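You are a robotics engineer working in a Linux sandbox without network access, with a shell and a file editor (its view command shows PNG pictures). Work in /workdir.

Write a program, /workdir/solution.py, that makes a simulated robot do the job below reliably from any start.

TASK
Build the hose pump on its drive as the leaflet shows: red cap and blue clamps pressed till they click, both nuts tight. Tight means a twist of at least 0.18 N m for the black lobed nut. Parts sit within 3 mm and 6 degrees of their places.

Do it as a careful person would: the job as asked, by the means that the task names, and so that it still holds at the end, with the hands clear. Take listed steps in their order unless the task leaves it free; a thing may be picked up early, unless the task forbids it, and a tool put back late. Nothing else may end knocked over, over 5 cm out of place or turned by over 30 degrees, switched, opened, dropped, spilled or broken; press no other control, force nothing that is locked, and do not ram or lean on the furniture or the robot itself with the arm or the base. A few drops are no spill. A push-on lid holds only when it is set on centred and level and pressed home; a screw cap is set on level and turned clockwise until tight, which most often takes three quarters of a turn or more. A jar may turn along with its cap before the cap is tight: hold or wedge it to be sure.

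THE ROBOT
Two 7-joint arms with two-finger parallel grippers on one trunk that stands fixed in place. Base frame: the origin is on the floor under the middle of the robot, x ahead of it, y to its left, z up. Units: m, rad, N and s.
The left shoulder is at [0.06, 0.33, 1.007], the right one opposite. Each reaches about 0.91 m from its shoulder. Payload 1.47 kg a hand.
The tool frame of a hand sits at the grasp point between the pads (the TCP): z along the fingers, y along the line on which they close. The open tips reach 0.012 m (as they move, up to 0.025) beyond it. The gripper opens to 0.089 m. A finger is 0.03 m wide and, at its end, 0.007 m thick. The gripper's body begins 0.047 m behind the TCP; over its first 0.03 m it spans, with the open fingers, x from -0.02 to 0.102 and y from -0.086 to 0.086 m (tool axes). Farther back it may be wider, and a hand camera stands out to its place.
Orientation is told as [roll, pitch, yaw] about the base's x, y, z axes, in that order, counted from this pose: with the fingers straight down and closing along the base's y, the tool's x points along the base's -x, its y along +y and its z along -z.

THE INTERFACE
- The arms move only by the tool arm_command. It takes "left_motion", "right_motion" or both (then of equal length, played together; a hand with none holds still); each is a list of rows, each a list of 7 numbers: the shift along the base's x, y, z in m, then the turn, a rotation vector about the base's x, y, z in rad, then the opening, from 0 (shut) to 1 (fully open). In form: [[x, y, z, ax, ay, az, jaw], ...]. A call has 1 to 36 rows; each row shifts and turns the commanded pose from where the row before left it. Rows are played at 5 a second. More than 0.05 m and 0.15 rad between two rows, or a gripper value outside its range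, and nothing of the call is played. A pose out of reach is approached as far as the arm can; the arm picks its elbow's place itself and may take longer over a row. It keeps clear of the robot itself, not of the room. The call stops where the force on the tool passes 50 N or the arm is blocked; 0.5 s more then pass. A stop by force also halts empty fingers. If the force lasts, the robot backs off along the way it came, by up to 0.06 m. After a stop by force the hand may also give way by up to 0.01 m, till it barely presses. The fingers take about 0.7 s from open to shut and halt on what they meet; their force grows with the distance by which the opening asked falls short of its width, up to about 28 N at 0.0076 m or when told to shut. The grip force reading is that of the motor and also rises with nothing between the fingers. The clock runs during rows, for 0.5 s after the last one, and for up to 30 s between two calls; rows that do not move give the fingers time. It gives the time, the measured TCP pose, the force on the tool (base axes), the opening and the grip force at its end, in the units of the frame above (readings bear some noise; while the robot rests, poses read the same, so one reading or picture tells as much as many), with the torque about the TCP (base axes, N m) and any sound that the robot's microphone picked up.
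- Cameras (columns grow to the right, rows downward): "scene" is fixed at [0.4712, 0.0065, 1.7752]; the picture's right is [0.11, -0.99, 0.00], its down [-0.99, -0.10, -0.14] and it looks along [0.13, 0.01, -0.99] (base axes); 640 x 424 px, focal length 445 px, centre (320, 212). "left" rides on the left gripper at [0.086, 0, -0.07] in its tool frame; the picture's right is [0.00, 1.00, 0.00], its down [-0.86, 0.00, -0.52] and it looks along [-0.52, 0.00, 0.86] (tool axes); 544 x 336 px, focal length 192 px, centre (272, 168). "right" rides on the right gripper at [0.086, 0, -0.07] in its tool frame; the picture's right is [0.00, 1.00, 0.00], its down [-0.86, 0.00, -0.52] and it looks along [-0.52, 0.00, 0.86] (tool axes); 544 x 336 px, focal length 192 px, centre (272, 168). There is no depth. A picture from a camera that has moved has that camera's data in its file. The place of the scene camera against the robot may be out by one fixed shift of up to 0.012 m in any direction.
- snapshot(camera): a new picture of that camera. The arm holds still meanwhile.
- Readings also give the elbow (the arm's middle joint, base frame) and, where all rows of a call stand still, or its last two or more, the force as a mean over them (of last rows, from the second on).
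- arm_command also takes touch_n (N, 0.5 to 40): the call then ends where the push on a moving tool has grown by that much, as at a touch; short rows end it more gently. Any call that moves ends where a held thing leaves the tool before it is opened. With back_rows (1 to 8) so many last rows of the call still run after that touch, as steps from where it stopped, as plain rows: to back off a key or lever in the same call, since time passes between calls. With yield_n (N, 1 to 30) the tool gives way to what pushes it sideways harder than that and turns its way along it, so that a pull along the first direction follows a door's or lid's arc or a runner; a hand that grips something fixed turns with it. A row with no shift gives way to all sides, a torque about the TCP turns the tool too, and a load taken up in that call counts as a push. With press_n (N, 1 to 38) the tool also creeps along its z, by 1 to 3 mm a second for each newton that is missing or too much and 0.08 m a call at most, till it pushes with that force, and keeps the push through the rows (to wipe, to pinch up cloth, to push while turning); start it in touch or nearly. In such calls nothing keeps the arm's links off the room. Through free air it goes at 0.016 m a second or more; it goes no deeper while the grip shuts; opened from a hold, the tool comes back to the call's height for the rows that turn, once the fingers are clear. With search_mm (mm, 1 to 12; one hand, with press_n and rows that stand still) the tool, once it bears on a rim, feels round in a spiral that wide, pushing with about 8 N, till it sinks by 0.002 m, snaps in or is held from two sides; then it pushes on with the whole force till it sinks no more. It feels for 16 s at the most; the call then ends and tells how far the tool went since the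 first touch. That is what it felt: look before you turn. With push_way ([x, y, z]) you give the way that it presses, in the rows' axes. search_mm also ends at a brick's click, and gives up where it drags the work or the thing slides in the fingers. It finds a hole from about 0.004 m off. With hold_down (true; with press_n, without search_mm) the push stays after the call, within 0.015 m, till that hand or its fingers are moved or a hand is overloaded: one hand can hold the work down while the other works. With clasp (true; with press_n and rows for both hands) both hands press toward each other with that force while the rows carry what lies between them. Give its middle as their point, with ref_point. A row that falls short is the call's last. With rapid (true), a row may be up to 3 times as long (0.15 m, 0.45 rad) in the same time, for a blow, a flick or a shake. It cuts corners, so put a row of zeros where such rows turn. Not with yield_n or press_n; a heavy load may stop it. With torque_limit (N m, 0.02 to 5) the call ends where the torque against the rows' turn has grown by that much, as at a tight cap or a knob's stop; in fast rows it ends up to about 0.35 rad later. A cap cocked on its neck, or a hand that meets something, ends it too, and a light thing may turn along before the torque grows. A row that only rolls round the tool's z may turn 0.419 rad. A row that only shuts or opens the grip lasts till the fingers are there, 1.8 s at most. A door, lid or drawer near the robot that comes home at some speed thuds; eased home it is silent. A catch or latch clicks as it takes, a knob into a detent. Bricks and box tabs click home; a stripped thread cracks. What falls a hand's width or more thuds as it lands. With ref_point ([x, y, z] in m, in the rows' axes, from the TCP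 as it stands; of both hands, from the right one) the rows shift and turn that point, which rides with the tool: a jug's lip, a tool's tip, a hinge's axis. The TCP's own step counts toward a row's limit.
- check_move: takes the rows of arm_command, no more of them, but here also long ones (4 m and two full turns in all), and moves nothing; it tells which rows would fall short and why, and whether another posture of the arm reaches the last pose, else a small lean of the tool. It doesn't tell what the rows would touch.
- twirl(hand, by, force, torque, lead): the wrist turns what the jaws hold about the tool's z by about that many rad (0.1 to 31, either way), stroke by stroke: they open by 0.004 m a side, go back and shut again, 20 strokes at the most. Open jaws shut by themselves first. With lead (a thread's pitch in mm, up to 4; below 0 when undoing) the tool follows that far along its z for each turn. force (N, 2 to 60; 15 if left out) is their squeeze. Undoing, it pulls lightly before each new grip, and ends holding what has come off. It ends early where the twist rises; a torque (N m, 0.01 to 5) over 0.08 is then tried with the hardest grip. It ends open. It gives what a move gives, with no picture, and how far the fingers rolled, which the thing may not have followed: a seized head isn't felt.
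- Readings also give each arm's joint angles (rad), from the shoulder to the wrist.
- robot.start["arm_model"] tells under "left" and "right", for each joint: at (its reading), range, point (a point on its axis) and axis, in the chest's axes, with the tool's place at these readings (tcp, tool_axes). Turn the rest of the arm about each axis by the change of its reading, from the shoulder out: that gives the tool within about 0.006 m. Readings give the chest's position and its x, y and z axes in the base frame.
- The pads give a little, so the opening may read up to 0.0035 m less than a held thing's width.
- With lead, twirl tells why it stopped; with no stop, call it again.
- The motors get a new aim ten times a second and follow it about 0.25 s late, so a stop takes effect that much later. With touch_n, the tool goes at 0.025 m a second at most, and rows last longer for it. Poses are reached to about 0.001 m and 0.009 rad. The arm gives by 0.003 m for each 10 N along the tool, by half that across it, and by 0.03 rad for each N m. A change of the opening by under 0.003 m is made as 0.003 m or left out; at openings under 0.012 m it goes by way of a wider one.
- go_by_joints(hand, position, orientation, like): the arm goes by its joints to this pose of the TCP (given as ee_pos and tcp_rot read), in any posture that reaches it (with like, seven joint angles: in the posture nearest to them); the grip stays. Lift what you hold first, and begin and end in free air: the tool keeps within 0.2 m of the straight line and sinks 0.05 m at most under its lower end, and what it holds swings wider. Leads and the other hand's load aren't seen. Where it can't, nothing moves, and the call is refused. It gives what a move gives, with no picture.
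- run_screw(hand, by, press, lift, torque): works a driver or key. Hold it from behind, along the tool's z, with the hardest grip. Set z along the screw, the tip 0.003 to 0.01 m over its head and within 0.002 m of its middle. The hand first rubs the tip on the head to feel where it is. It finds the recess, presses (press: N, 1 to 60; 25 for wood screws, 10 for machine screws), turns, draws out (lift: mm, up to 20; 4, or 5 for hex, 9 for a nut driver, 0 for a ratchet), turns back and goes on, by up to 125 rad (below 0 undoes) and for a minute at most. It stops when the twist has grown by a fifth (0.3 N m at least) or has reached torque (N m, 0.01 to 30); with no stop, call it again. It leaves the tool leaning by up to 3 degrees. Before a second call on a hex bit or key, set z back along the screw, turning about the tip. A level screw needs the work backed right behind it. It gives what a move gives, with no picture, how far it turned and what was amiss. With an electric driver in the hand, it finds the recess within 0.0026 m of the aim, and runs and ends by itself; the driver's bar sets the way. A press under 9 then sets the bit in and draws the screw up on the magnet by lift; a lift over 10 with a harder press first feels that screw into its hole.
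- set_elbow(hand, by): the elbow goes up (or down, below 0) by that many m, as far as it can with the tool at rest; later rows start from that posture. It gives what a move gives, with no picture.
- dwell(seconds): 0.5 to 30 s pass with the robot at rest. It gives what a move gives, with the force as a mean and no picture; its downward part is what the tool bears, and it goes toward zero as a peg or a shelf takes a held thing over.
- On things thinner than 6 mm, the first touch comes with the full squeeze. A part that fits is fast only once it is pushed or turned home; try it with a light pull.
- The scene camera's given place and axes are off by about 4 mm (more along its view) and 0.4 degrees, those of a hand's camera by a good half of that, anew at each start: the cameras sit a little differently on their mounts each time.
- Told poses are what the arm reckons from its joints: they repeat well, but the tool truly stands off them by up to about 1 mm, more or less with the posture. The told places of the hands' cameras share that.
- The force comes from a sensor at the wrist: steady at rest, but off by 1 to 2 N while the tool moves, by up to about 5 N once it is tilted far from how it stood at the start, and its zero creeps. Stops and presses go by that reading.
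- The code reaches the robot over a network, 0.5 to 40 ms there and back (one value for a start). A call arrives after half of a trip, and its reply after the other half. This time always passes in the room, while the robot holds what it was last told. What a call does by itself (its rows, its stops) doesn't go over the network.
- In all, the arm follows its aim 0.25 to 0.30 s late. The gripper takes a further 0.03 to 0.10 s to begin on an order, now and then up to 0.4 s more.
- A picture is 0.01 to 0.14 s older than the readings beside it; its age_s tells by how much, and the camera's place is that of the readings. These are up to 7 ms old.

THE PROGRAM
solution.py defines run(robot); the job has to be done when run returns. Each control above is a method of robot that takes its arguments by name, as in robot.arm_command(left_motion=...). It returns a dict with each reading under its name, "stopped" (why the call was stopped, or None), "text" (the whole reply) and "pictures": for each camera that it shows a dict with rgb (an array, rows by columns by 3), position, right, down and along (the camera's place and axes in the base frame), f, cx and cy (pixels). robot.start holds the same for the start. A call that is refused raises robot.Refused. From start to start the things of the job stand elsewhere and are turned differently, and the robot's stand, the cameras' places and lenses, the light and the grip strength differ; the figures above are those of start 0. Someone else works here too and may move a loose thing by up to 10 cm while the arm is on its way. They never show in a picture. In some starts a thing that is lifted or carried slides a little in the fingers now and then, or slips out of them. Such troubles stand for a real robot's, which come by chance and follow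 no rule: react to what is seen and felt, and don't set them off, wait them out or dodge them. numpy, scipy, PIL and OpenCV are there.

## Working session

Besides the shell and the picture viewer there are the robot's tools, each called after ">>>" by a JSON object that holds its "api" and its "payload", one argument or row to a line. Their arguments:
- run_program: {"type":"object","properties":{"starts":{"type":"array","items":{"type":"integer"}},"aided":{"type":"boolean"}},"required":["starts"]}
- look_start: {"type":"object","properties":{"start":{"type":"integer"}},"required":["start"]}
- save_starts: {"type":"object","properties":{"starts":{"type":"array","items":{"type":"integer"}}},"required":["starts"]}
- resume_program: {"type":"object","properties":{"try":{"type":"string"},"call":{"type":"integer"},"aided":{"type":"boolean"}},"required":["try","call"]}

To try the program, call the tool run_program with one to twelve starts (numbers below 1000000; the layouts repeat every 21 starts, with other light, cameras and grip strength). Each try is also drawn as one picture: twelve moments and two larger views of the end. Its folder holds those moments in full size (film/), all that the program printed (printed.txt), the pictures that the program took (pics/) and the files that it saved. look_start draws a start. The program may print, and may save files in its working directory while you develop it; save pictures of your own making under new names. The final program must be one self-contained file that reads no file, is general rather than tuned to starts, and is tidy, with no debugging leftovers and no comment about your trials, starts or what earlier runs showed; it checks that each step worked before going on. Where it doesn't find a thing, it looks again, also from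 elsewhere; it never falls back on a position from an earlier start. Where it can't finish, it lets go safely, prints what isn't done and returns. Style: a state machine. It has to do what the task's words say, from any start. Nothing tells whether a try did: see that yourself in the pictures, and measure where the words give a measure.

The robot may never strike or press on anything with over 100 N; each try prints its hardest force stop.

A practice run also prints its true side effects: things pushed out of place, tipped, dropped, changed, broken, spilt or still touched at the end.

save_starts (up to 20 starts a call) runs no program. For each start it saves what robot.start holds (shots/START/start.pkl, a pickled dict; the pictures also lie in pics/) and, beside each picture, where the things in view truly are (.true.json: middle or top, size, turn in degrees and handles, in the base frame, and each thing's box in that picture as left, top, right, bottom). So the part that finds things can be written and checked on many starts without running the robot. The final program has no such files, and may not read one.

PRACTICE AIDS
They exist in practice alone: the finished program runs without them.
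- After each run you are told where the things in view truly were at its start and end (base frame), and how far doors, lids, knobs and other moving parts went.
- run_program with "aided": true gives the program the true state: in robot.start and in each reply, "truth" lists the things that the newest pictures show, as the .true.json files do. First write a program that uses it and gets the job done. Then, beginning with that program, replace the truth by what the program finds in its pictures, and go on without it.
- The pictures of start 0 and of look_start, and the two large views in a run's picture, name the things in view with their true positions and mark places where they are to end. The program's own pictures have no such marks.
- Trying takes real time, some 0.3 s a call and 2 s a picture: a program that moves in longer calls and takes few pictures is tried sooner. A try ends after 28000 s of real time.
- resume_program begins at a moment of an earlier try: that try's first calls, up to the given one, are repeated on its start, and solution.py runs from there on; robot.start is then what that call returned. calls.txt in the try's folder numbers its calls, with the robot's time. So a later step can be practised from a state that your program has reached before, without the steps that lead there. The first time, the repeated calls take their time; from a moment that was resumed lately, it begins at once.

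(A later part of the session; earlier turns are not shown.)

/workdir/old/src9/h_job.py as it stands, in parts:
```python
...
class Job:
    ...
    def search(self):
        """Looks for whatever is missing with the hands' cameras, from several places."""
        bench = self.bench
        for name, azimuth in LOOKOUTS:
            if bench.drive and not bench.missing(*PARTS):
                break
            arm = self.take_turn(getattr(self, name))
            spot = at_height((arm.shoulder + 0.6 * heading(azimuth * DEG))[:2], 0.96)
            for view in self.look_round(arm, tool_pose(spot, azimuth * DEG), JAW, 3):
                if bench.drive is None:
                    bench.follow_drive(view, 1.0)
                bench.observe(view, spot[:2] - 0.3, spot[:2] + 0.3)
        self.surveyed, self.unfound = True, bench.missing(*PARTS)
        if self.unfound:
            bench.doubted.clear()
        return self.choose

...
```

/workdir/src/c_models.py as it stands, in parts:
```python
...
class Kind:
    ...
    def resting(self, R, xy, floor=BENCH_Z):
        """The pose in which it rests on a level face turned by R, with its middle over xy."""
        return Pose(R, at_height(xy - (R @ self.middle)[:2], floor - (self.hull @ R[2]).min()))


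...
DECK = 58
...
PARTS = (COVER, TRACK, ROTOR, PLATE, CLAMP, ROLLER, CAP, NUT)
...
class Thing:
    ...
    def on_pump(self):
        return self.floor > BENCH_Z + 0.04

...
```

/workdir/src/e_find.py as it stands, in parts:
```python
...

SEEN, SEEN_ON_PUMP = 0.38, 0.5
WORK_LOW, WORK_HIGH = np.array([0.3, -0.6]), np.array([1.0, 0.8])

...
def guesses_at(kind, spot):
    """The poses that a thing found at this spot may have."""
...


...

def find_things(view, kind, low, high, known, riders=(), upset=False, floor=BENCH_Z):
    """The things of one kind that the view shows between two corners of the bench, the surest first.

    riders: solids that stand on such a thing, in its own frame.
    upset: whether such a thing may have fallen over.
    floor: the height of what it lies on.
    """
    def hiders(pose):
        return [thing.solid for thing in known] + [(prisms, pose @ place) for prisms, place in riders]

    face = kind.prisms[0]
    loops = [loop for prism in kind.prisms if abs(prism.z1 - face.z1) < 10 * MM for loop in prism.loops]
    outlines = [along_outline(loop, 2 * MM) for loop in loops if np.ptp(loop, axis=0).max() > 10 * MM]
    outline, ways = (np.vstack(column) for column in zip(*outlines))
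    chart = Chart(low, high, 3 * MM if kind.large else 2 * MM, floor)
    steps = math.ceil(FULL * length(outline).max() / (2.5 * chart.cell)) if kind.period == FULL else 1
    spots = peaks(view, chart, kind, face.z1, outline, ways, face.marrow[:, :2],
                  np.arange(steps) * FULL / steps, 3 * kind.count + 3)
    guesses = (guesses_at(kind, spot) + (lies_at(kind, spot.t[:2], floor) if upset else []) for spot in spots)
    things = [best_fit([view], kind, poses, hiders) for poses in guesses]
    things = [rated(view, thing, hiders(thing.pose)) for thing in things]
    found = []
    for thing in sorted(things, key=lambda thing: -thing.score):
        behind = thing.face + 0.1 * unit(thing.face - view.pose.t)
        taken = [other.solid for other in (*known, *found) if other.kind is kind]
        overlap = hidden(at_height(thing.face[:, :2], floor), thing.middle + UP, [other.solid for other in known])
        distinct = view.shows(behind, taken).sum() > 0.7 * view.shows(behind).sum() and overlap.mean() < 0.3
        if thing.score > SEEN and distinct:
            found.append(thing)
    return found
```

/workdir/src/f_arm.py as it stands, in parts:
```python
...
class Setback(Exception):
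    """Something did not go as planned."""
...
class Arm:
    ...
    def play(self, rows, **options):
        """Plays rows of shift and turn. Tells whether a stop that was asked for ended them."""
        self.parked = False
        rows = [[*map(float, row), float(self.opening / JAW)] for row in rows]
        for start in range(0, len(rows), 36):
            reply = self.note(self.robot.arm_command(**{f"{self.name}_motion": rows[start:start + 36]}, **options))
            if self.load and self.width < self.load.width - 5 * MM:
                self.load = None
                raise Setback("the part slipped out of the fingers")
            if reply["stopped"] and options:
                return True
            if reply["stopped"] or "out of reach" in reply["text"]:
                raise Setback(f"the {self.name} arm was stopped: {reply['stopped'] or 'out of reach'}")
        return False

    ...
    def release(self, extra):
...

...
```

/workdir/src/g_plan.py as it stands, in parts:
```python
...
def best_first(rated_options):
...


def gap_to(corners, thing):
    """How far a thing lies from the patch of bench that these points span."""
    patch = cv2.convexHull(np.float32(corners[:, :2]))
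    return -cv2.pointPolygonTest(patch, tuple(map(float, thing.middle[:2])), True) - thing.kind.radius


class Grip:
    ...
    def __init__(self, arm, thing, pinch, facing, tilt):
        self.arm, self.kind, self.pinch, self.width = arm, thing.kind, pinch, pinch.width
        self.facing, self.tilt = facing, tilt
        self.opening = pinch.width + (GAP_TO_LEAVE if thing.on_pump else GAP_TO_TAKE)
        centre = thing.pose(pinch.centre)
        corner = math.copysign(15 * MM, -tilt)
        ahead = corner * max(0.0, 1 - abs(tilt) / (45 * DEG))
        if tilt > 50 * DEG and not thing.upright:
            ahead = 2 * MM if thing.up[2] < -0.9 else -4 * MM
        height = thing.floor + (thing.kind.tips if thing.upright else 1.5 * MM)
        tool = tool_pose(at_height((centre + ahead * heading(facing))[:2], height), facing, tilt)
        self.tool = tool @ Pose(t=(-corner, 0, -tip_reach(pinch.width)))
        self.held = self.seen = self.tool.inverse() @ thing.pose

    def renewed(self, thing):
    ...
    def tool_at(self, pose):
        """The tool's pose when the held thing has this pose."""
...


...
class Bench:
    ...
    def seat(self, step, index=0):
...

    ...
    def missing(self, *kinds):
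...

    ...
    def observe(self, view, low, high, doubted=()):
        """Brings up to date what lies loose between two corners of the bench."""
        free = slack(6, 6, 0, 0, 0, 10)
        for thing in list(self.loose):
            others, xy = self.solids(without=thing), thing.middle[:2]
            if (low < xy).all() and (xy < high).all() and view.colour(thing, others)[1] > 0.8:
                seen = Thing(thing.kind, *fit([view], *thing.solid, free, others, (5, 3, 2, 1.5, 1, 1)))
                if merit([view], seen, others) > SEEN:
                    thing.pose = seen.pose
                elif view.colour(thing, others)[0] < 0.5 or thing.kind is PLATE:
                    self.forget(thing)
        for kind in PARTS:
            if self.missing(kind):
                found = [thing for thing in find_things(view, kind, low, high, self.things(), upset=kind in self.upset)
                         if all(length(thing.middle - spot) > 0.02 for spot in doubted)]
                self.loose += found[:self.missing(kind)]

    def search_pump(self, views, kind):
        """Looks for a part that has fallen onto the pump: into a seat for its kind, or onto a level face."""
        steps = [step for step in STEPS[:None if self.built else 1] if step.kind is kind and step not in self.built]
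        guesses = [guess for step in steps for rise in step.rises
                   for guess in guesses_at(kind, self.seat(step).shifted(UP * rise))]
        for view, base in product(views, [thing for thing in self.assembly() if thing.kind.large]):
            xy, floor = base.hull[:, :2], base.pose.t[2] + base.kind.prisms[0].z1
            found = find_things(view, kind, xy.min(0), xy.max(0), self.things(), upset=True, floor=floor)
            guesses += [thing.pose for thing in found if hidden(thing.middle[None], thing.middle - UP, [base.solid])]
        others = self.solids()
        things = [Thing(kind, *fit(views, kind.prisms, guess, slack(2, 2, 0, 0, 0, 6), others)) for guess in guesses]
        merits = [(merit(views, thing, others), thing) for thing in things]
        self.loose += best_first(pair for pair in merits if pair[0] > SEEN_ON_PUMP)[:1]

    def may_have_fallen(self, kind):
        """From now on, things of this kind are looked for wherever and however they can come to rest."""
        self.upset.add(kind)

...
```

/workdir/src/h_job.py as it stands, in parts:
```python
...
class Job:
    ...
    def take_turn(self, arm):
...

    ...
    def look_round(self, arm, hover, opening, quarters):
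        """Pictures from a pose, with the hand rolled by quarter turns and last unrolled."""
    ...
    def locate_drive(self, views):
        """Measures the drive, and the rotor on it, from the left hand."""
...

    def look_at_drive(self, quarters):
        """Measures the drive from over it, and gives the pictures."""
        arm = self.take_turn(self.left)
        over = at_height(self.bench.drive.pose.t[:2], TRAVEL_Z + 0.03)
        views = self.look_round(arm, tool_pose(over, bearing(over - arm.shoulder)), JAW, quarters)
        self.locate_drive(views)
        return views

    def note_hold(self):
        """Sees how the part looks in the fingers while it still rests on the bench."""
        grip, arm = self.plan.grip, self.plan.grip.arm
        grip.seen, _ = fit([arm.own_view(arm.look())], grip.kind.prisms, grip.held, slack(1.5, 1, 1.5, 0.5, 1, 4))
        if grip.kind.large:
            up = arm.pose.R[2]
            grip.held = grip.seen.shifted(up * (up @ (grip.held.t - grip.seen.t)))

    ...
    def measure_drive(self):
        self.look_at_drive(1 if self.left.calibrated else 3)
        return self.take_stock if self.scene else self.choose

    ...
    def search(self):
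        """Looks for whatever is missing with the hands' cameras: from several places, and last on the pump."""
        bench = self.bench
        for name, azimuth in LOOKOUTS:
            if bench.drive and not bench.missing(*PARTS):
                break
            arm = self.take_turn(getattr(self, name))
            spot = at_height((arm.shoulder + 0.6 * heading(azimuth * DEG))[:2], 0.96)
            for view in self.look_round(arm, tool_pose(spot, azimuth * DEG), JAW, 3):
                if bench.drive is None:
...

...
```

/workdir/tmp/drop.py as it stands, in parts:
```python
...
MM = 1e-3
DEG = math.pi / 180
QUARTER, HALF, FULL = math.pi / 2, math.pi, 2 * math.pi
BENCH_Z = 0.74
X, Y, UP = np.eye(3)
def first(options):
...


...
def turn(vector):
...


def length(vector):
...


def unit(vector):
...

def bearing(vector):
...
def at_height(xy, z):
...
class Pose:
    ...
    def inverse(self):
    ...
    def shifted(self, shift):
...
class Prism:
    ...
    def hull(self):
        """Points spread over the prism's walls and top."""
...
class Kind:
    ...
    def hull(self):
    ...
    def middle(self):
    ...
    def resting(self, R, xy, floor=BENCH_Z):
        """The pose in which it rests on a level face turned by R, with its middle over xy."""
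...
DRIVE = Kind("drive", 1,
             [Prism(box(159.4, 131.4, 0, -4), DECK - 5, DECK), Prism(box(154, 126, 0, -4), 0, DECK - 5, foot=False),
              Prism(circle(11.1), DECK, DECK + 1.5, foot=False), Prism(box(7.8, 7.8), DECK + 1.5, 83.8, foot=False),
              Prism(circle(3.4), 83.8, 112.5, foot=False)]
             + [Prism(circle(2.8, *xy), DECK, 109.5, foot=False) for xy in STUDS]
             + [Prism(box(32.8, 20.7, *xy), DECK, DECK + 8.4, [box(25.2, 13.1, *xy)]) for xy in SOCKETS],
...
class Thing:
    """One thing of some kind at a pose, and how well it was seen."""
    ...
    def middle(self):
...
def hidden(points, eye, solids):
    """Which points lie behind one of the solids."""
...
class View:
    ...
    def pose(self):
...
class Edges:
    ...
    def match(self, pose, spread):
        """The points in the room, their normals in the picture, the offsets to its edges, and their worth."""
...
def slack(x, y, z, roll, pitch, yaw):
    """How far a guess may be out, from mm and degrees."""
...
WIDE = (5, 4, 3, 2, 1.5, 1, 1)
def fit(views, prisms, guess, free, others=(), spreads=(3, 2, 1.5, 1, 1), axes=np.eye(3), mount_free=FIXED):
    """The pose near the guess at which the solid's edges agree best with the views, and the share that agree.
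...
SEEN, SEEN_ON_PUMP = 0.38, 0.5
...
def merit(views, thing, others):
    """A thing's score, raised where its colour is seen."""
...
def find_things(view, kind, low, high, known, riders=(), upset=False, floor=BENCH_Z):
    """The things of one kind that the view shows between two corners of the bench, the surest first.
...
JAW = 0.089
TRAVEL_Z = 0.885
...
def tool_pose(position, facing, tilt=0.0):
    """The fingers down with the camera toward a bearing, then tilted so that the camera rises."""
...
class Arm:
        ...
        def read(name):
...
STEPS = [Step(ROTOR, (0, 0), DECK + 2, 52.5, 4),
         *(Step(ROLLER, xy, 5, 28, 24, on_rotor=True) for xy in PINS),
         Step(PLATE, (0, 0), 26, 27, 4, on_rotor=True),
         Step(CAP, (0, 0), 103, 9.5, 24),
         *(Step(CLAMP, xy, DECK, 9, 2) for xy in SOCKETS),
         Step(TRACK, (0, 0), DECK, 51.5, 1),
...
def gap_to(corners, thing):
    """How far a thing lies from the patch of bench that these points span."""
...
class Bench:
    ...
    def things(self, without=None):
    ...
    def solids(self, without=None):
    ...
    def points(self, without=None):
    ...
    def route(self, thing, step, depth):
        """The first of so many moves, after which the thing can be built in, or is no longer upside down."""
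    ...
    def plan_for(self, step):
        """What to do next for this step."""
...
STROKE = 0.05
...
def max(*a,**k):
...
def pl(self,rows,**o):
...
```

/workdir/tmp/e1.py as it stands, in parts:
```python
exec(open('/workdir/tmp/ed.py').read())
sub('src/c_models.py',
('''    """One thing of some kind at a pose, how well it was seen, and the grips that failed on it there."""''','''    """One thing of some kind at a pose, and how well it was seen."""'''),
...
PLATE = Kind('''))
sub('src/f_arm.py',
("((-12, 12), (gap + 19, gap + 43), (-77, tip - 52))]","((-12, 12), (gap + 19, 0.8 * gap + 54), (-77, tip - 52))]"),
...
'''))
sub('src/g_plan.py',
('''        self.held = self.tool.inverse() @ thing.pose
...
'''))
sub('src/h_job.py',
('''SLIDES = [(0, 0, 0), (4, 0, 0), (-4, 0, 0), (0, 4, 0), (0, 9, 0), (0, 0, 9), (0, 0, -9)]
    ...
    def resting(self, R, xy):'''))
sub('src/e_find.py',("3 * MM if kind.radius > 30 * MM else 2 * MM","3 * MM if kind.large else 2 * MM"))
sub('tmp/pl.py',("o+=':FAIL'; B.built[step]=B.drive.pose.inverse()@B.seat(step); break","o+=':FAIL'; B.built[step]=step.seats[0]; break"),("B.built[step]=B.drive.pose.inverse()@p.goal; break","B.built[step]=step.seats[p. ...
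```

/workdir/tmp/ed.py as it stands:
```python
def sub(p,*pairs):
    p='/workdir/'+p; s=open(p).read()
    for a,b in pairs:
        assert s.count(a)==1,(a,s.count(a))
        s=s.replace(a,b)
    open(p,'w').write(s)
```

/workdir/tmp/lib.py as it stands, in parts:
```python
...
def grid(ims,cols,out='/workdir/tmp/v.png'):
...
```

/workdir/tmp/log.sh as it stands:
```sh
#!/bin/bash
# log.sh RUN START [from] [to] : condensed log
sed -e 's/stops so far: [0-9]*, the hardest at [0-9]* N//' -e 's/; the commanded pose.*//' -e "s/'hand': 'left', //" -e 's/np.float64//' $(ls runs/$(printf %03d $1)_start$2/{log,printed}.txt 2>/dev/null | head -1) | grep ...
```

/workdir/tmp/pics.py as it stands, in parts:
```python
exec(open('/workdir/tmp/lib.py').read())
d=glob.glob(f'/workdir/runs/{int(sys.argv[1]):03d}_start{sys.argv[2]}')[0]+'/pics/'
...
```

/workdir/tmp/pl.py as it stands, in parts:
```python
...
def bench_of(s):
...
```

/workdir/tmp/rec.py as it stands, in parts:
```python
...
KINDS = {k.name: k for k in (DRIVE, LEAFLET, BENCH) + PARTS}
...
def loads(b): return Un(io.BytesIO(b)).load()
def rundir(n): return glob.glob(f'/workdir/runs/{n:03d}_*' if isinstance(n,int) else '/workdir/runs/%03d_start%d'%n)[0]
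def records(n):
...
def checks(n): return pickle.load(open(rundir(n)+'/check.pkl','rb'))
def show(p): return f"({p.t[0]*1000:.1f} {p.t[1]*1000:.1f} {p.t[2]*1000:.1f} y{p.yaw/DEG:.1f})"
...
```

```bash
cd /workdir; f(){ bash tmp/log.sh 41 $1 | grep -v "observe missing\|^      \(hold\|noted\|off seat\)" | awk -v a="$2" '$0~a{on=1} on' | head -$3 | cut -c1-170; echo ======; }; f 226 "on pump" 28; f 227 "let go nut" 22; f 229 "let go roller A12" 12;  f 229 "let go roller A5" 25; f 230 "approach rotor" 9
```

```text
      on pump roller [(array([ 2., 21., 75.]), 0, (1.29), 'TRUE[ 0.5 -0.2  0.3] tilt 0')]
#57 call 215 t=419 approach roller (592.4 -344.8 740.0 y4.6) right tilt 0 twist 6 -> (480.0 -200.0 740.0 y30.0)
      refine (591.6 -346.0 740.0 y11.4) 0.79 TRUE[-0.6 -0.   0.4] tilt 0
      mount [[ 1.66  1.48 -7.36] [0.07 0.08 0.  ]]
#58 call 223 t=440 grasp 
   [225] 445s r 10 {'touch_n': 6} p=[ 591.7 -346.6  769.5] F=[-0.4 -0.2  0.2] Tz=0.00 w=36.0 
#59 call 227 t=446 set_down 
   [231] 455s r 15 {'touch_n': 3} p=[ 480.4 -199.4  769.3] F=[-0.1 -0.3  0. ] Tz=0.00 w=19.6 TOUCH 14
#61 call 233 t=458 approach roller (480.4 -199.4 740.0 y30.0) left tilt 0 twist 7 -> seat
      refine (480.3 -199.6 740.0 y20.3) 0.79 TRUE[-0.3 -0.4  0.3] tilt 0
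#62 call 239 t=474 grasp 
   [241] 480s l 10 {'touch_n': 6} p=[ 480.3 -199.2  770.7] F=[ 0.1  0.3 -0.8] Tz=0.02 w=36.0 
#63 call 243 t=481 align 
   [249] 492s l 6 {'touch_n': 6} p=[637.6  22.3 870.1] F=[-0.4  0.5 -1.1] Tz=0.02 w=20.0 
      rotor [[0.26 0.36 0.  ] [0.   0.   1.26]]
#64 call 254 t=496 insert 
   [255] 500s l 21 {'touch_n': 5} p=[637.2  21.8 839.1] F=[-0.4  0.5 -0.7] Tz=0.02 w=19.2 TOUCH 19
   [256] 507s l 5 {'press_n': 12, 'search_mm': 3} p=[635.1  21.9 838.8] F=[-0.5  0.5 -0.9] Tz=0.02 w=19.2 the left tool went since the first touch: [-0.002, 0.0001, -0.00
   [257] 508s l 3 {'touch_n': 8} p=[635.6  21.5 838.7] F=[-0.7  0.6 -0.8] Tz=0.01 w=19.2 TOUCH 3
      seated True [[-1.79 -1.55  1.45] [ 0.04 -0.2  -0.05]] 0.58 height 3.1 TRUE[-1.5 -1.   0.3] tilt 0
#65 call 259 t=510 leave 
Setback: no way is found to fetch the roller.
#67 call 260 t=514 recover 
#68 call 261 t=516 survey 
#69 call 263 t=521 measure_drive 
      drive (617.5 42.5 740.0 y-2.3) 0.76 moved [[0.33 1.11 0.  ] [-0.   -0.    0.42]] TRUE[-0.4 -0.6 -0.2] tilt 0
#70 call 267 t=533 take_stock 
#71 call 267 t=533 search 
======
Setback: let go nut A29.
#156 call 676 t=1466 recover 
#157 call 677 t=1467 survey 
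#158 call 680 t=1474 measure_drive 
      drive (663.9 220.1 740.0 y161.2) 0.55 moved [[-0.05 -0.49  0.  ] [ 0.   -0.    0.08]] TRUE[ 0.5  1.7 -0.2] tilt 0
#159 call 684 t=1484 take_stock 
#160 call 684 t=1484 search 
Setback: no way is found to fetch the nut.
#162 call 684 t=1484 recover 
#163 call 685 t=1492 survey 
#164 call 688 t=1500 measure_drive 
      drive (663.6 220.1 740.0 y161.2) 0.54 moved [[-0.28  0.02  0.  ] [ 0.   -0.    0.08]] TRUE[ 0.7  1.7 -0.2] tilt 0
#165 call 692 t=1510 take_stock 
#166 call 692 t=1510 search 
#168 call 698 t=1524 approach nut (816.8 326.9 751.4 y41.3) left tilt 30 twist -48 -> (693.7 372.7 751.4 y-150.0)
   [700] 1532s l set_elbow {'by': 0.05226043669057345} p=[820.5 322.5 915.3] F=[ 0.  -0.2  0.6] Tz=0.01 w=41.7 
      observe lost nut(816.8 326.9 751.4 y41.3) missing ['nut']
#170 call 705 t=1537 survey 
#171 call 708 t=1547 measure_drive 
      drive (663.8 220.0 740.0 y161.2) 0.54 moved [[ 0.19 -0.08  0.  ] [ 0.   -0.    0.02]] TRUE[ 0.5  1.8 -0.2] tilt 0
#172 call 712 t=1557 take_stock 
#173 call 712 t=1557 search 
======
Setback: let go roller A12.
#32 call 109 t=199 recover 
#33 call 110 t=201 survey 
#34 call 113 t=208 measure_drive 
#35 call 117 t=218 take_stock 
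#36 call 117 t=218 search 
      observe new roller(419.5 197.6 749.4 y-141.9)0.39 missing []
      observe lost roller(419.5 197.6 749.4 y-141.9) missing ['roller']
      observe new roller(412.7 -96.3 749.4 y156.2)0.43 missing []
      observe lost roller(412.7 -96.3 749.4 y156.2) missing ['roller']
      observe new roller(424.1 -2.9 749.4 y-15.2)0.39 missing []
#38 call 137 t=264 approach roller (490.7 -59.2 740.0 y6.1) left tilt 0 twist 3 -> seat
======
Setback: let go roller A5.
#89 call 375 t=792 recover 
#90 call 376 t=794 survey 
#91 call 379 t=801 measure_drive 
#92 call 383 t=812 take_stock 
#93 call 383 t=812 search 
      observe new roller(419.8 198.0 749.4 y-142.0)0.41 missing []
      observe lost roller(419.8 198.0 749.4 y-142.0) new roller(428.6 70.6 749.4 y-143.3)0.49 missing []
#95 call 395 t=839 approach roller (428.6 70.6 749.4 y-143.3) right tilt 52 twist -103 -> (480.0 110.0 748.4 y30.0)
   [399] 859s r set_elbow {'hand': 'right', 'by': 0.14537529589226006} p=[413.7  90.8 914.8] F=[ 0.1 -0.6  0.2] Tz=0.04 w=35.9 
      observe lost roller(428.6 70.6 749.4 y-143.3) missing ['roller']
#97 call 404 t=865 survey 
#98 call 408 t=878 measure_drive 
#99 call 412 t=890 take_stock 
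#100 call 412 t=890 search 
      observe new roller(412.7 84.8 749.4 y35.0)0.61 missing []
#102 call 424 t=917 approach roller (412.7 84.8 749.4 y35.0) right tilt 52 twist 78 -> (480.0 140.0 748.4 y60.0)
   [429] 937s r set_elbow {'hand': 'right', 'by': 0.0604223701519897} p=[426.5  64.4 915.1] F=[-0.2 -0.4  0.6] Tz=-0.05 w=35.9 
      observe lost roller(412.7 84.8 749.4 y35.0) missing ['roller']
#104 call 434 t=943 survey 
#105 call 438 t=956 measure_drive 
#106 call 442 t=968 take_stock 
#107 call 442 t=968 search 
      observe new roller(428.6 77.1 749.4 y-144.1)0.45 missing []
#109 call 454 t=996 approach roller (428.6 77.1 749.4 y-144.1) right tilt 52 twist -104 -> (480.0 140.0 748.4 y60.0)
======
#15 call 37 t=82 approach rotor (524.5 316.9 740.0 y22.7) left tilt 0 twist -21 -> seat
      refine (524.9 317.2 740.0 y23.8) 0.70 TRUE[ 0.1 -0.2 -0.6] tilt 0
#16 call 41 t=89 grasp 
   [43] 94s l 10 {'touch_n': 6} p=[524.5 316.8 769.7] F=[-0.2  0.4 -0.2] Tz=0.00 w=79.6 
#17 call 45 t=95 align 
DROPS {4: 'B21', 11: 'A29', 6: 'A31', -1: None}
   [50] 104s l 3 {} p=[636.6  96.2 890.1] F=[ 0.   0.2 -0.3] Tz=-0.02 w=0.0 stopped in row 3 (left hand): the held thing left the tool
Setback: the part slipped out of the fingers.
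#18 call 50 t=104 recover 
======
```

```bash
cd /workdir; for s in 226 227 228 229 230 239; do echo $s $(ls runs/041_start$s/pics | grep "left.png" | sort -n | tail -6 | cut -d_ -f1); done
```

```text
226 567 569 571 590 592 594
227 899 903 905 907 909 911
228 753 755 757 776 778 780
229 832 834 836 838 840 842
230 226 228 230 250 252 254
239 681 687 689 691 693 695
```

```bash
cd /workdir; python - <<'E'
exec(open('/workdir/tmp/lib.py').read())
ims=[]
for s,ns in ((230,(250,252,254)),(228,(776,778,780)),(226,(590,592,594))):
    for n in ns:
        im=np.array(Image.open(f'/workdir/runs/041_start{s}/pics/{n}_left.png').convert('RGB')); cv2.putText(im,f'{s} {n}',(4,14),0,0.5,(255,255,0),1); ims.append(im)
grid(ims,3)
E
```

```text
(no output)
```

View /workdir/tmp/v.png

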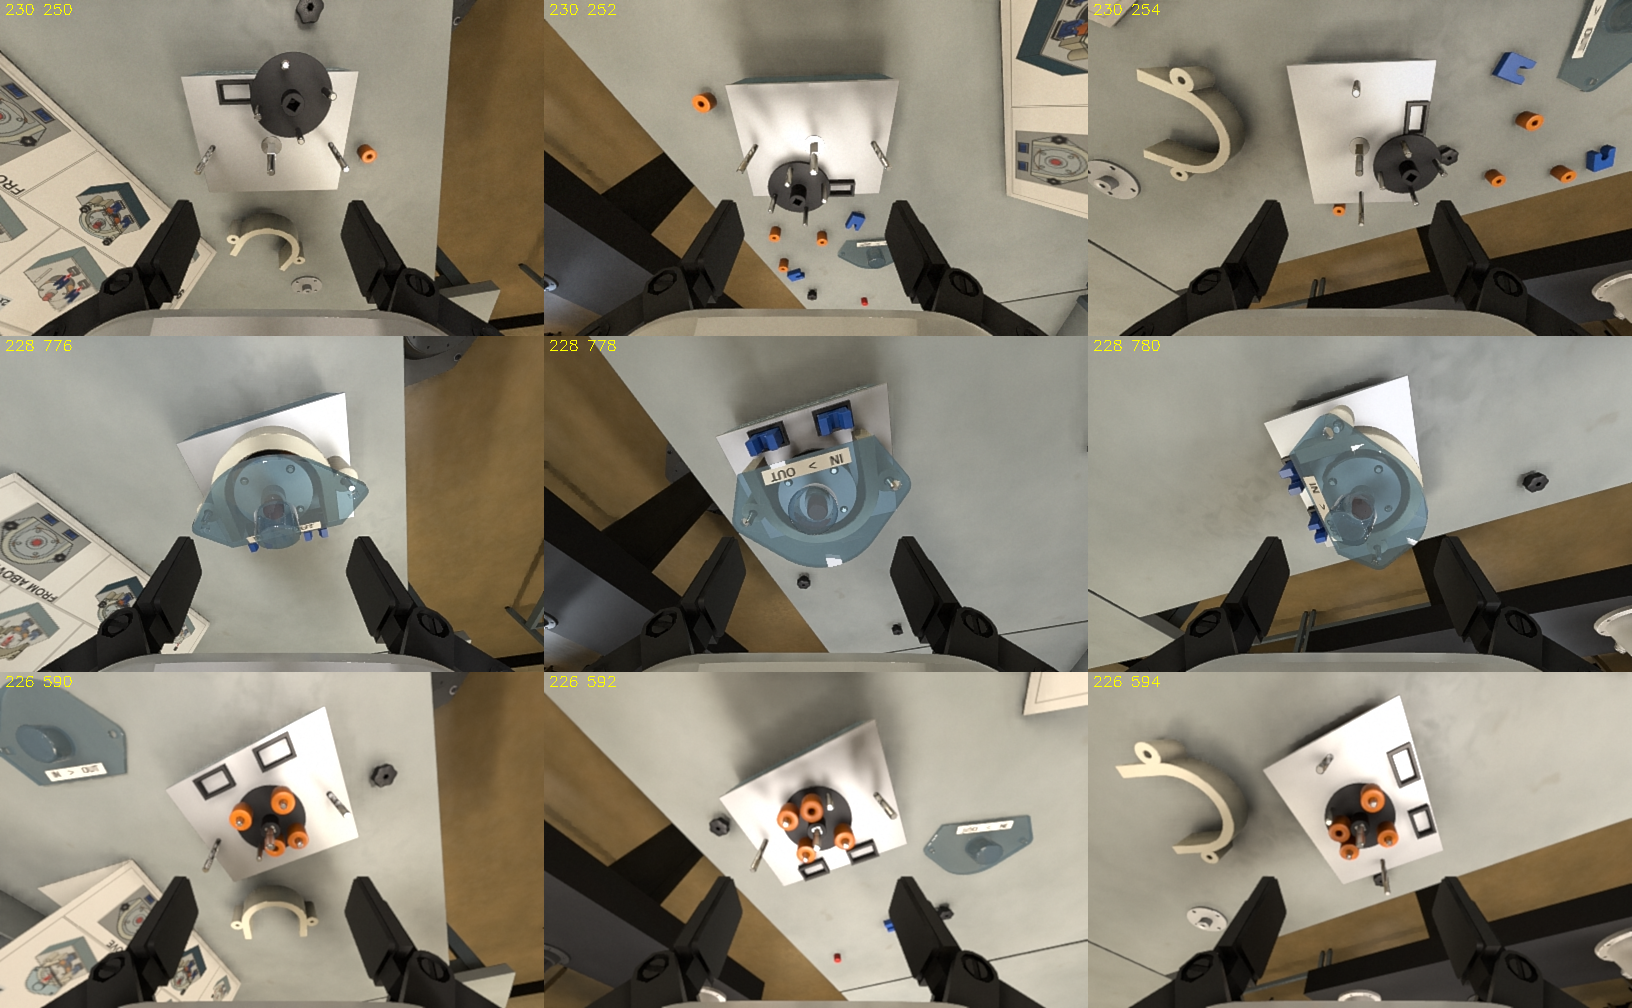

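```bash
cd /workdir; cat > tmp/t47.py <<'E'
exec(open('/workdir/tmp/pl.py').read())
def scene(k):
    rng=np.random.default_rng(k); B=bench_of(k%20)
    idx=rng.choice([1,2,3,4,6,7,8,11,12])
    for step in STEPS[:idx+1]:
        for it in range(24):
            p=B.plan_for(step)
            if p.seat is not None:
                if step is not STEPS[idx]: B.loose.remove(p.thing); B.built[step]=step.seats[p.seat]
                break
            if p.thing is B.drive:
                sh=p.goal.t-B.drive.pose.t; B.drive.pose=B.drive.pose.shifted(unit(sh)*min(length(sh)+.012,STROKE)*.7); continue
            p.thing.pose=p.goal
    return B,step,p.thing,rng
def drop(B,t,rng,gap):
    corners=B.drive.pose(at_height(DRIVE.prisms[0].loops[0],0.0)); tree=cKDTree(B.points(without=t)[:,:2]); rest=cKDTree(np.vstack([o.hull for o in B.loose if o is not t]+[B.leaflet.hull])[:,:2])
    for _ in range(20000):
        lie=[np.eye(3),*t.kind.falls][rng.integers(len(t.kind.falls)+1)]
        t.pose=t.kind.resting(turn(UP*rng.uniform(0,FULL))@lie,B.drive.middle[:2]+rng.uniform(-.16,.16,2))
        patch=cv2.convexHull(np.float32(corners[:,:2])); g=min(-cv2.pointPolygonTest(patch,tuple(map(float,q[:2])),True) for q in t.hull[::5]) if abs(gap_to(corners,t)-gap)<.012 else 9
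        if abs(g-gap)<.003 and B.front.inverse()(t.hull)[:,0].min()>.005 and rest.query(t.hull[:,:2])[0].min()>.01: return True
if __name__=='__main__':
  for k in range(int(sys.argv[1]),int(sys.argv[2])):
    B,step,t,rng=scene(k); out=f'{k} {step.kind.name:6s}'
    for gap in (2,10,20,30,45):
        drop(B,t,rng,gap*MM); lean=t.lean/DEG
        p=first(chain((B.route(t,step,d) for d in range(3)),map(B.freeing,[t])))
        out+=f'  {gap}:{lean:3.0f}{"ok" if p else "NO"}'
    print(out,flush=True)
E
(OMP_NUM_THREADS=1 timeout 560 python tmp/t47.py 0 20 > tmp/o1.txt 2>&1 &  OMP_NUM_THREADS=1 timeout 560 python tmp/t47.py 20 40 > tmp/o2.txt 2>&1; wait); cat tmp/o1.txt tmp/o2.txt > tmp/o3.txt; head -12 tmp/o3.txt; for g in 2 10 20 30 45; do echo $g $(grep -o " $g: *[0-9]*NO" tmp/o3.txt | wc -l) of $(wc -l < tmp/o3.txt); done
```

```text
0 nut     2: 90NO  10: 90NO  20: 47NO  30: 47ok  45: 90NO
1 cap     2:180NO  10:  0ok  20:180ok  30: 90ok  45: 90ok
2 nut     2: 90NO  10: 47NO  20:180ok  30:  0ok  45:180ok
3 nut     2:180ok  10:  0ok  20: 90NO  30: 90NO  45:180ok
4 clamp   2: 90ok  10: 90ok  20: 90ok  30: 90ok  45: 90ok
5 clamp   2: 90ok  10:180NO  20: 90ok  30: 90ok  45: 90ok
6 cap     2: 90NO  10: 90NO  20:  0NO  30:180ok  45: 90ok
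7 nut     2:180NO  10:  0ok  20:  0ok  30: 47ok  45: 90NO
8 clamp   2:180NO  10:  0NO  20: 90NO  30:  0ok  45: 90ok
9 roller  2: 90NO  10:  0ok  20:  0NO  30: 90ok  45:  0ok
10 clamp   2:  0NO  10: 90ok  20: 90NO  30: 90ok  45:180NO
11 roller  2: 90NO  10: 90NO  20: 90ok  30: 90ok  45:  0ok
2 33 of 40
10 19 of 40
20 13 of 40
30 8 of 40
45 8 of 40
```

```bash
cd /workdir; cat > tmp/t48.py <<'E'
import glob,re
for f in sorted(glob.glob('/workdir/runs/0[2-4]*/log.txt')+glob.glob('/workdir/runs/0[12]*/printed.txt')):
    st=kind=None; 
    for l in open(f):
        m=re.match(r'#\d+ call (\d+) t=(\d+) (\w+) ?(\w*)',l)
        if m:
            st=m.group(3); c0=int(m.group(1))
            if st=='approach': kind=m.group(4)
            if st in('align','set_down'): t0=int(m.group(2))
        if 'held thing left' in l:
            m=re.match(r'\s+\[(\d+)\] (\d+)s (\w) (\w+) .*?p=\[(.*?)\].*row (\d+)',l)
            if m: print(f.split('/')[-2],kind,st,'call +',int(m.group(1))-c0,'dt',int(m.group(2))-t0,'row',m.group(6),'of',m.group(4),'z',m.group(5).split()[2])
E
python tmp/t48.py | sort -u -k2 | sort
```

```text
019_start13 drive drag call + 1 dt 32 row 19 of 36 z 834.
019_start16 drive drag call + 1 dt 30 row 19 of 25 z 832.3
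020_start1 roller set_down call + 1 dt 2 row 6 of 15 z 915.5
020_start1 roller set_down call + 1 dt 4 row 20 of 29 z 922.3
022_start117 cover set_down call + 1 dt 3 row 12 of 20 z 797.7
022_start117 nut align call + 1 dt 4 row 14 of 27 z 790.7
027_start201 cover set_down call + 1 dt 2 row 6 of 20 z 798.3
027_start203 cover recover call + 1 dt 9 row 1 of 9 z 797.6
027_start203 nut align call + 1 dt 4 row 16 of 24 z 845.5
033_start210 cap align call + 1 dt 2 row 7 of 36 z 786.9
033_start210 roller set_down call + 1 dt 3 row 11 of 29 z 797.8
034_start213 cover align call + 1 dt 3 row 12 of 22 z 902.8
034_start217 plate align call + 1 dt 3 row 10 of 22 z 848.6
034_start220 cover recover call + 1 dt 3 row 3 of 10 z 815.4
034_start220 cover set_down call + 1 dt 3 row 11 of 13 z 793.3
034_start220 plate align call + 1 dt 2 row 6 of 29 z 792.4
041_start230 rotor align call + 5 dt 9 row 3 of 3 z 890.1
041_start231 cover set_down call + 1 dt 3 row 12 of 36 z 936.
041_start232 plate align call + 1 dt 3 row 7 of 29 z 818.8
041_start232 roller set_down call + 1 dt 4 row 20 of 21 z 793.4
041_start236 roller align call + 1 dt 2 row 11 of 22 z 882.8
041_start236 roller insert call + 1 dt 18 row 12 of 21 z 849.9
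```

```bash
cd /workdir; python - <<'E'
exec(open('/workdir/tmp/ed.py').read())
sub('src/f_arm.py',('''                self.load = None
                raise Setback("the part slipped''','''                self.release(8 * MM)
                raise Setback("the part slipped'''))
E
cat > tmp/t49.py <<'E'
exec(open('/workdir/tmp/rec.py').read())
def case(s,which=0):
    R=records((41,s)); C=checks((41,s)); log=open(rundir((41,s))+'/log.txt').read().split('\n')
    i=[k for k,l in enumerate(log) if 'on pump' in l][which]
    head=next(l for l in log[i::-1] if l.startswith('#')); n,name,b=C[int(head.split()[0][1:])]
    nxt=C[int(head.split()[0][1:])+1][0]
    job=loads(b); views=[r['view'] for r in R if n<r['call']<=nxt][-4:]
    return job.bench,views,KINDS[log[i].split()[2]]
if __name__=='__main__':
  for s in (230,228):
    B,views,kind=case(s); others=B.solids(); xy=B.drive.hull[:,:2]
    print(s,kind.name,show(B.drive.pose))
    for floor in np.arange(0.798,0.86,0.008):
        for v in views:
            t0=time.time(); SEEN=0.0
            f=find_things(v,kind,xy.min(0),xy.max(0),B.things(),upset=True,floor=floor)[:2]
            out=[]
            for t in f:
                u=Thing(kind,*fit(views,kind.prisms,t.pose,slack(5,5,6,12,12,8),others,(10,7,5,4,3,2,1.5,1,1)))
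                out.append(f'{t.score:.2f}->{merit(views,u,others):.2f} {np.round(B.drive.pose.inverse()(u.middle)*1000)} lean {u.lean/DEG:.0f}')
            print(f'  {floor:.3f}',out,round(time.time()-t0,1))
E
python tmp/t49.py
```

```text
230 rotor (635.2 101.5 740.0 y-19.8)
  0.798 [] 0.0
  0.798 ['0.26->0.96 [-19. -51.  83.] lean 0'] 0.2
  0.798 ['0.20->0.97 [-19. -51.  83.] lean 0'] 0.2
  0.798 ['0.46->0.97 [-19. -51.  83.] lean 0'] 0.2
  0.806 [] 0.0
  0.806 ['0.64->0.96 [-19. -51.  83.] lean 0', '0.09->0.10 [ 8. 94. 77.] lean 6'] 0.4
  0.806 ['0.64->0.96 [-19. -51.  83.] lean 0'] 0.2
  0.806 ['0.65->0.96 [-19. -51.  83.] lean 0'] 0.2
  0.814 [] 0.0
  0.814 ['0.30->0.97 [-19. -51.  83.] lean 0', '0.09->0.08 [ 9. 78. 96.] lean 8'] 0.4
  0.814 ['0.45->0.97 [-19. -51.  83.] lean 0'] 0.2
  0.814 ['0.45->0.97 [-19. -51.  83.] lean 0'] 0.2
  0.822 [] 0.0
  0.822 ['0.18->0.54 [-19. -52.  84.] lean 4', '0.08->0.07 [13. 74. 97.] lean 3'] 0.4
  0.822 ['0.32->0.22 [-17. -41.  95.] lean 6'] 0.2
  0.822 ['0.26->0.66 [-18. -50.  83.] lean 3'] 0.2
  0.830 [] 0.0
  0.830 ['0.17->0.19 [-18. -60. 104.] lean 4', '0.06->0.06 [ 15.  76. 104.] lean 7'] 0.4
  0.830 ['0.21->0.20 [-16. -32.  99.] lean 5'] 0.2
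  0.830 ['0.18->0.23 [ -8. -46.  99.] lean 3'] 0.2
  0.838 [] 0.0
  0.838 ['0.10->0.19 [-13. -51. 107.] lean 4', '0.06->0.08 [  9.  70. 116.] lean 8'] 0.3
  0.838 ['0.11->0.13 [-23. -23. 116.] lean 14'] 0.2
  0.838 ['0.11->0.13 [  6. -47. 115.] lean 6'] 0.2
  0.846 [] 0.0
  0.846 ['0.09->0.11 [-23. -61. 121.] lean 2', '0.07->0.07 [  2.  55. 121.] lean 14'] 0.4
  0.846 ['0.11->0.12 [-24. -13. 121.] lean 1'] 0.2
  0.846 ['0.11->0.13 [ -1. -48. 121.] lean 5'] 0.2
  0.854 [] 0.0
  0.854 ['0.09->0.11 [-19. -51. 132.] lean 3', '0.06->0.07 [  3.  53. 130.] lean 1'] 0.3
  0.854 ['0.10->0.11 [ -2. -19. 129.] lean 5'] 0.2
  0.854 ['0.10->0.11 [ 18. -43. 130.] lean 8'] 0.2
228 cover (633.2 113.9 740.0 y175.2)
  0.798 [] 0.1
  0.798 [] 0.2
  0.798 [] 0.2
  0.798 [] 0.2
  0.806 [] 0.1
  0.806 [] 0.2
  0.806 [] 0.2
  0.806 [] 0.2
  0.814 [] 0.1
  0.814 [] 0.2
  0.814 [] 0.2
  0.814 [] 0.2
  0.822 [] 0.1
  0.822 [] 0.2
  0.822 [] 0.2
  0.822 [] 0.2
  0.830 [] 0.1
  0.830 ['0.20->0.34 [ -4.  -0. 103.] lean 5'] 0.3
  0.830 ['0.31->0.45 [ -1.   6. 108.] lean 3'] 0.3
  0.830 ['0.27->0.42 [  1.   4. 108.] lean 1'] 0.3
  0.838 [] 0.1
  0.838 ['0.21->0.36 [ -2.  -4. 107.] lean 4'] 0.3
  0.838 ['0.34->0.46 [ -0.   5. 109.] lean 3'] 0.3
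  0.838 ['0.27->0.49 [ -0.   4. 115.] lean 6'] 0.3
  0.846 [] 0.1
  0.846 ['0.22->0.85 [ -0.  -1. 125.] lean 20'] 0.4
  0.846 ['0.30->0.85 [ -0.  -1. 125.] lean 20'] 0.4
  0.846 ['0.23->0.75 [ -1.   0. 125.] lean 19'] 0.3
  0.854 [] 0.1
  0.854 ['0.10->0.20 [-16.  24. 128.] lean 4'] 0.3
  0.854 ['0.24->0.93 [ -0.  -1. 125.] lean 21'] 0.4
  0.854 ['0.19->0.42 [ -2.   4. 126.] lean 14'] 0.3
```

```bash
cd /workdir; python - <<'E'
exec(open('/workdir/tmp/ed.py').read())
s=open('src/g_plan.py').read()
a=s.index('    def search_pump'); b=s.index('    def may_have_fallen')
s=s[:a]+'''    def search_pump(self, views, kind):
        """Looks for a part that has fallen onto the pump: into a seat for its kind, or anywhere over the deck."""
        steps = [step for step in STEPS[:None if self.built else 1] if step.kind is kind and step not in self.built]
        guesses = [guess for step in steps for rise in step.rises
                   for guess in guesses_at(kind, self.seat(step).shifted(UP * rise))]
        deck, others = self.drive.hull[:, :2], self.solids()
        for view, floor in product(views, BENCH_Z + np.arange(DECK, 115, 8) * MM):
            found = find_things(view, kind, deck.min(0), deck.max(0), self.things(), upset=True, floor=floor, least=0.2)
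            guesses += [thing.pose for thing in found]
        free = slack(4, 4, 4, 12 * kind.large, 12 * kind.large, 8)
        things = [Thing(kind, *fit(views, kind.prisms, guess, free, others, (10, 7, *WIDE))) for guess in guesses]
        merits = [(merit(views, thing, others), thing) for thing in things
                  if hidden(thing.middle[None], thing.middle - UP, [self.drive.solid])]
        self.loose += best_first(pair for pair in merits if pair[0] > SEEN_ON_PUMP)[:1]

'''+s[b:]
open('src/g_plan.py','w').write(s)
sub('src/g_plan.py',
('''        height = thing.floor + (thing.kind.tips if thing.upright else 1.5 * MM)
''','''        height = thing.floor + (thing.kind.tips if thing.upright else 1.5 * MM)
        if thing.kind.large:
            centre = centre + thing.kind.tips * thing.up
            height = centre[2] + abs(corner) * math.sin(thing.lean)
'''),
('''                         if all(length(thing.middle - spot) > 0.02 for spot in doubted)]''',
'''                         if all(length(thing.middle - spot) > 0.02 for spot in doubted)
                         and (self.front is None or self.front.inverse()(thing.middle)[0] > 0)]'''))
sub('src/e_find.py',('upset=False, floor=BENCH_Z):','upset=False, floor=BENCH_Z, least=SEEN):'),
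('''    floor: the height of what it lies on.
''','''    floor: the height of what it lies on.
    least: the score that it must have.
'''),('if thing.score > SEEN and distinct','if thing.score > least and distinct'),('thing.face + 0.1 * unit','thing.face + 0.2 * unit'))
sub('src/c_models.py',('''        """The pose in which it rests on a level face turned by R, with its middle over xy."""
''','''        """The pose in which it comes to rest on a level face when put there turned by R, with its middle over xy."""
        if R[2] @ self.up > 0.8:
            R = turn(np.cross(R @ self.up, UP)) @ R
'''),('return self.floor > BENCH_Z + 0.04','return self.floor > BENCH_Z + 0.02'))
s=open('src/h_job.py').read()
a=s.index('    def look_at_drive'); b=s.index('    def note_hold')
s=s[:a]+s[b:]
open('src/h_job.py','w').write(s)
sub('src/h_job.py',('''        self.look_at_drive(1 if self.left.calibrated else 3)
''','''        """Looks at the drive from over it, and for parts that may have fallen onto it."""
        bench, arm = self.bench, self.take_turn(self.left)
        lost = [kind for kind in PARTS if kind in bench.upset and bench.missing(kind)]
        over = at_height(bench.drive.pose.t[:2], TRAVEL_Z + 0.03)
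        hover = tool_pose(over, bearing(over - arm.shoulder))
        views = self.look_round(arm, hover, JAW, 1 if arm.calibrated and not lost else 3)
        self.locate_drive(views)
        for kind in lost:
            bench.search_pump(views, kind)
'''),
('''from several places, and last on the pump."""''','''from several places."""'''),
("hands' cameras: from several","hands' cameras, from several"),
('''        for kind in PARTS:
            if bench.drive and kind in bench.upset and bench.missing(kind):
                bench.search_pump(self.look_at_drive(3), kind)
''',''))
E
cat > tmp/t50.py <<'E'
exec(open('/workdir/tmp/t49.py').read().split("if __name__")[0])
SEEN_ON_PUMP=0
def probe(B,views,kind):
    n=len(B.loose); t0=time.time(); B.search_pump(views,kind); dt=time.time()-t0
    if len(B.loose)==n: return f'{kind.name} none {dt:.0f}s'
    t=B.loose[-1]; return f'{kind.name} {merit(views,t,B.solids(without=t)):.2f} {np.round(B.drive.pose.inverse()(t.middle)*1000)} lean {t.lean/DEG:.0f} {dt:.0f}s'
for s in map(int,sys.argv[1:]):
    L=[l for l in open(rundir((41,s))+'/log.txt') if 'on pump' in l]; seen=set()
    for w,l in enumerate(L):
        key=(l.split()[2],l.count('array'),w if s not in (226,228,230,236) else 0)
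        if key in seen: continue
        seen.add(key); B,views,kind=case(s,w)
        out=f'{s} POS '+probe(B,views,kind)
        for k in dict.fromkeys([kind]+[st.kind for st in STEPS if st not in B.built][:2]):
            out+=' | NEG '+probe(B,views,k)
            if 'none' not in out[-12:]: B.loose.pop()
        print(out,flush=True)
E
(OMP_NUM_THREADS=1 timeout 570 python tmp/t50.py 224 225 226 227 228 229 > tmp/o1.txt 2>&1 &  OMP_NUM_THREADS=1 timeout 570 python tmp/t50.py 230 231 232 238 239 > tmp/o2.txt 2>&1; wait); cat tmp/o1.txt tmp/o2.txt
```

```text
224 POS roller 1.01 [21. 20. 75.] lean 0 12s | NEG roller 1.02 [21. 20. 75.] lean 0 12s
224 POS roller 0.99 [ 20. -20.  75.] lean 0 18s | NEG roller 0.98 [ 20. -21.  75.] lean 0 16s | NEG plate 0.21 [ 0. -1. 98.] lean 3 18s
224 POS track 1.12 [-1.  7. 76.] lean 0 10s | NEG track 1.12 [-1.  7. 76.] lean 0 10s | NEG cover 0.23 [ -0.   8. 102.] lean 1 5s
225 POS roller 0.91 [-21. -21.  75.] lean 0 8s | NEG roller 0.45 [-21. -21.  75.] lean 0 7s
225 POS clamp 0.76 [-30. -56.  76.] lean 0 17s | NEG clamp 0.49 [-29. -53.  78.] lean 0 15s | NEG track 0.11 [-2.  4. 87.] lean 9 6s
225 POS track 1.05 [-0.  8. 76.] lean 0 8s | NEG track 1.07 [-0.  8. 76.] lean 0 7s | NEG cover 0.25 [ -0.   8. 103.] lean 0 4s
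226 POS roller 1.15 [ 3. 21. 76.] lean 0 10s | NEG roller 0.30 [-75. -15. 122.] lean 90 9s
227 POS roller 0.95 [-21.  21.  76.] lean 0 9s | NEG roller 0.94 [-21.  21.  76.] lean 0 9s | NEG plate 0.22 [-1.  0. 97.] lean 5 16s
227 POS cap 0.86 [ -0.   1. 112.] lean 0 3s | NEG cap 0.86 [ -0.   1. 112.] lean 0 3s | NEG clamp 0.15 [ 32. -46.  85.] lean 0 4s
228 POS cover 0.93 [ -0.  -1. 125.] lean 21 9s | NEG cover 0.86 [ -0.   1. 121.] lean 15 7s | NEG nut 0.38 [ -6. -50.  72.] lean 90 12s
229 POS roller 1.08 [-20. -20.  76.] lean 0 6s | NEG roller 1.08 [-20. -20.  76.] lean 0 6s
230 POS rotor 0.97 [-19. -51.  83.] lean 0 19s | NEG rotor 0.12 [ -2.  -1. 114.] lean 9 20s | NEG roller 0.26 [-71. -47. 125.] lean 90 6s
231 POS clamp 0.82 [ 30. -56.  76.] lean 0 10s | NEG clamp 0.40 [ 30. -56.  76.] lean 0 9s
231 POS clamp 0.88 [-30. -56.  76.] lean 0 16s | NEG clamp 0.73 [-30. -56.  76.] lean 0 15s | NEG track 0.15 [ 0.  5. 85.] lean 4 7s
231 POS track 1.16 [-1. 28. 76.] lean 0 9s | NEG track 0.26 [-3. -5. 77.] lean 1 8s | NEG cover 0.12 [  0.   6. 119.] lean 1 5s
232 POS plate 0.92 [-0.  1. 95.] lean 0 19s | NEG plate 0.93 [-0.  1. 95.] lean 0 16s | NEG cap 0.16 [ -1.   1. 101.] lean 0 0s
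232 POS clamp 0.68 [ 31. -56.  76.] lean 0 9s | NEG clamp 0.44 [ 31. -57.  76.] lean 0 8s
238 POS roller 1.04 [-21.  21.  75.] lean 0 8s | NEG roller 1.04 [-21.  21.  75.] lean 0 8s
238 POS plate 0.92 [-1. -1. 95.] lean 1 17s | NEG plate 0.93 [-1. -1. 95.] lean 1 17s | NEG cap 0.16 [  1.  -1. 103.] lean 0 1s
238 POS track 1.12 [-0.  7. 76.] lean 0 8s | NEG track 1.12 [-0.  7. 76.] lean 0 7s | NEG cover 0.25 [ -0.   7. 103.] lean 0 4s
239 POS roller 1.04 [-21.  20.  75.] lean 0 11s | NEG roller 1.03 [-21.  20.  75.] lean 0 9s | NEG plate 0.23 [ 1. -0. 95.] lean 10 13s
239 POS cover 0.82 [ -1.   7. 109.] lean 1 7s | NEG cover 0.85 [ -1.   7. 109.] lean 1 6s | NEG nut 0.39 [ -7. -48.  78.] lean 90 21s
```

```bash
cd /workdir; python - <<'E'
exec(open('/workdir/tmp/ed.py').read())
sub('src/g_plan.py',('''        merits = [(merit(views, thing, others), thing) for thing in things
                  if hidden(thing.middle[None], thing.middle - UP, [self.drive.solid])]
''','''        taken = self.doubted + [thing.middle for thing in self.things() if thing.kind is kind]
        merits = [(merit(views, thing, others), thing) for thing in things
                  if hidden(thing.middle[None], thing.middle - UP, [self.drive.solid]) and apart(thing, taken)]
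'''),
('''                found = [thing for thing in find_things(view, kind, low, high, self.things(), upset=kind in self.upset)
                         if all(length(thing.middle - spot) > 0.02 for spot in doubted)
                         and (self.front is None or self.front.inverse()(thing.middle)[0] > 0)]
''','''                found = [thing for thing in find_things(view, kind, low, high, self.things(), upset=kind in self.upset)
                         if apart(thing, doubted) and (not self.front or self.front.inverse()(thing.middle)[0] > 0)]
'''),
('''def gap_to(corners''','''def apart(thing, spots):
    return all(length(thing.middle - spot) > 0.018 for spot in spots)


def gap_to(corners'''))
sub('src/e_find.py',('0.38, 0.5\n','0.38, 0.55\n'))
E
sed -n '/def search_pump/,/def may_have/p' src/g_plan.py; cat > tmp/t51.py <<'E'
exec(open('/workdir/tmp/t49.py').read().split("if __name__")[0])
for s in (230,228):
    B,views,kind=case(s); B.search_pump(views,kind); t=B.loose[-1]
    step=next(st for st in STEPS if st not in B.built); p=B.plan_for(step)
    print(s,t.kind.name,t.on_pump,round(t.lean/DEG),p and (p.thing.kind.name,p.grip.arm.name,p.grip.width,show(p.grip.tool),show(p.goal),p.goal.lean/DEG,180-p.grip.tool_at(p.goal).lean/DEG))
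# phantoms against the front edge
for s,pts in ((229,[(419.5,197.6),(412.7,-96.3),(424.1,-2.9),(428.6,70.6),(412.7,84.8)]),(236,[(476,-580.4),(471.4,-586.2)])):
    B=loads(checks((41,s))[-1][2]).bench
    print(s,[round(B.front.inverse()(np.array([x,y,750])*MM)[0]*1000) for x,y in pts])
E
python tmp/t51.py
```

```text
    def search_pump(self, views, kind):
        """Looks for a part that has fallen onto the pump: into a seat for its kind, or anywhere over the deck."""
        steps = [step for step in STEPS[:None if self.built else 1] if step.kind is kind and step not in self.built]
        guesses = [guess for step in steps for rise in step.rises
                   for guess in guesses_at(kind, self.seat(step).shifted(UP * rise))]
        deck, others = self.drive.hull[:, :2], self.solids()
        for view, floor in product(views, BENCH_Z + np.arange(DECK, 115, 8) * MM):
            found = find_things(view, kind, deck.min(0), deck.max(0), self.things(), upset=True, floor=floor, least=0.2)
            guesses += [thing.pose for thing in found]
        free = slack(4, 4, 4, 12 * kind.large, 12 * kind.large, 8)
        things = [Thing(kind, *fit(views, kind.prisms, guess, free, others, (10, 7, *WIDE))) for guess in guesses]
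        taken = self.doubted + [thing.middle for thing in self.things() if thing.kind is kind]
        merits = [(merit(views, thing, others), thing) for thing in things
                  if hidden(thing.middle[None], thing.middle - UP, [self.drive.solid]) and apart(thing, taken)]
        self.loose += best_first(pair for pair in merits if pair[0] > SEEN_ON_PUMP)[:1]

    def may_have_fallen(self, kind):
230 rotor True 0 ('rotor', 'right', 0.0634, '(600.3 60.4 836.0 y83.6)', '(480.0 110.1 740.0 y105.0)', 1.7075472925031877e-06, 0.35519014832649987)
228 cover True 21 ('cover', 'left', 0.0345, '(634.1 120.1 887.6 y-94.4)', '(622.5 330.0 740.3 y-90.0)', 0.4520107493802681, 20.31942653023043)
229 [-1, -8, 3, 8, -8]
236 [4, -1]
```

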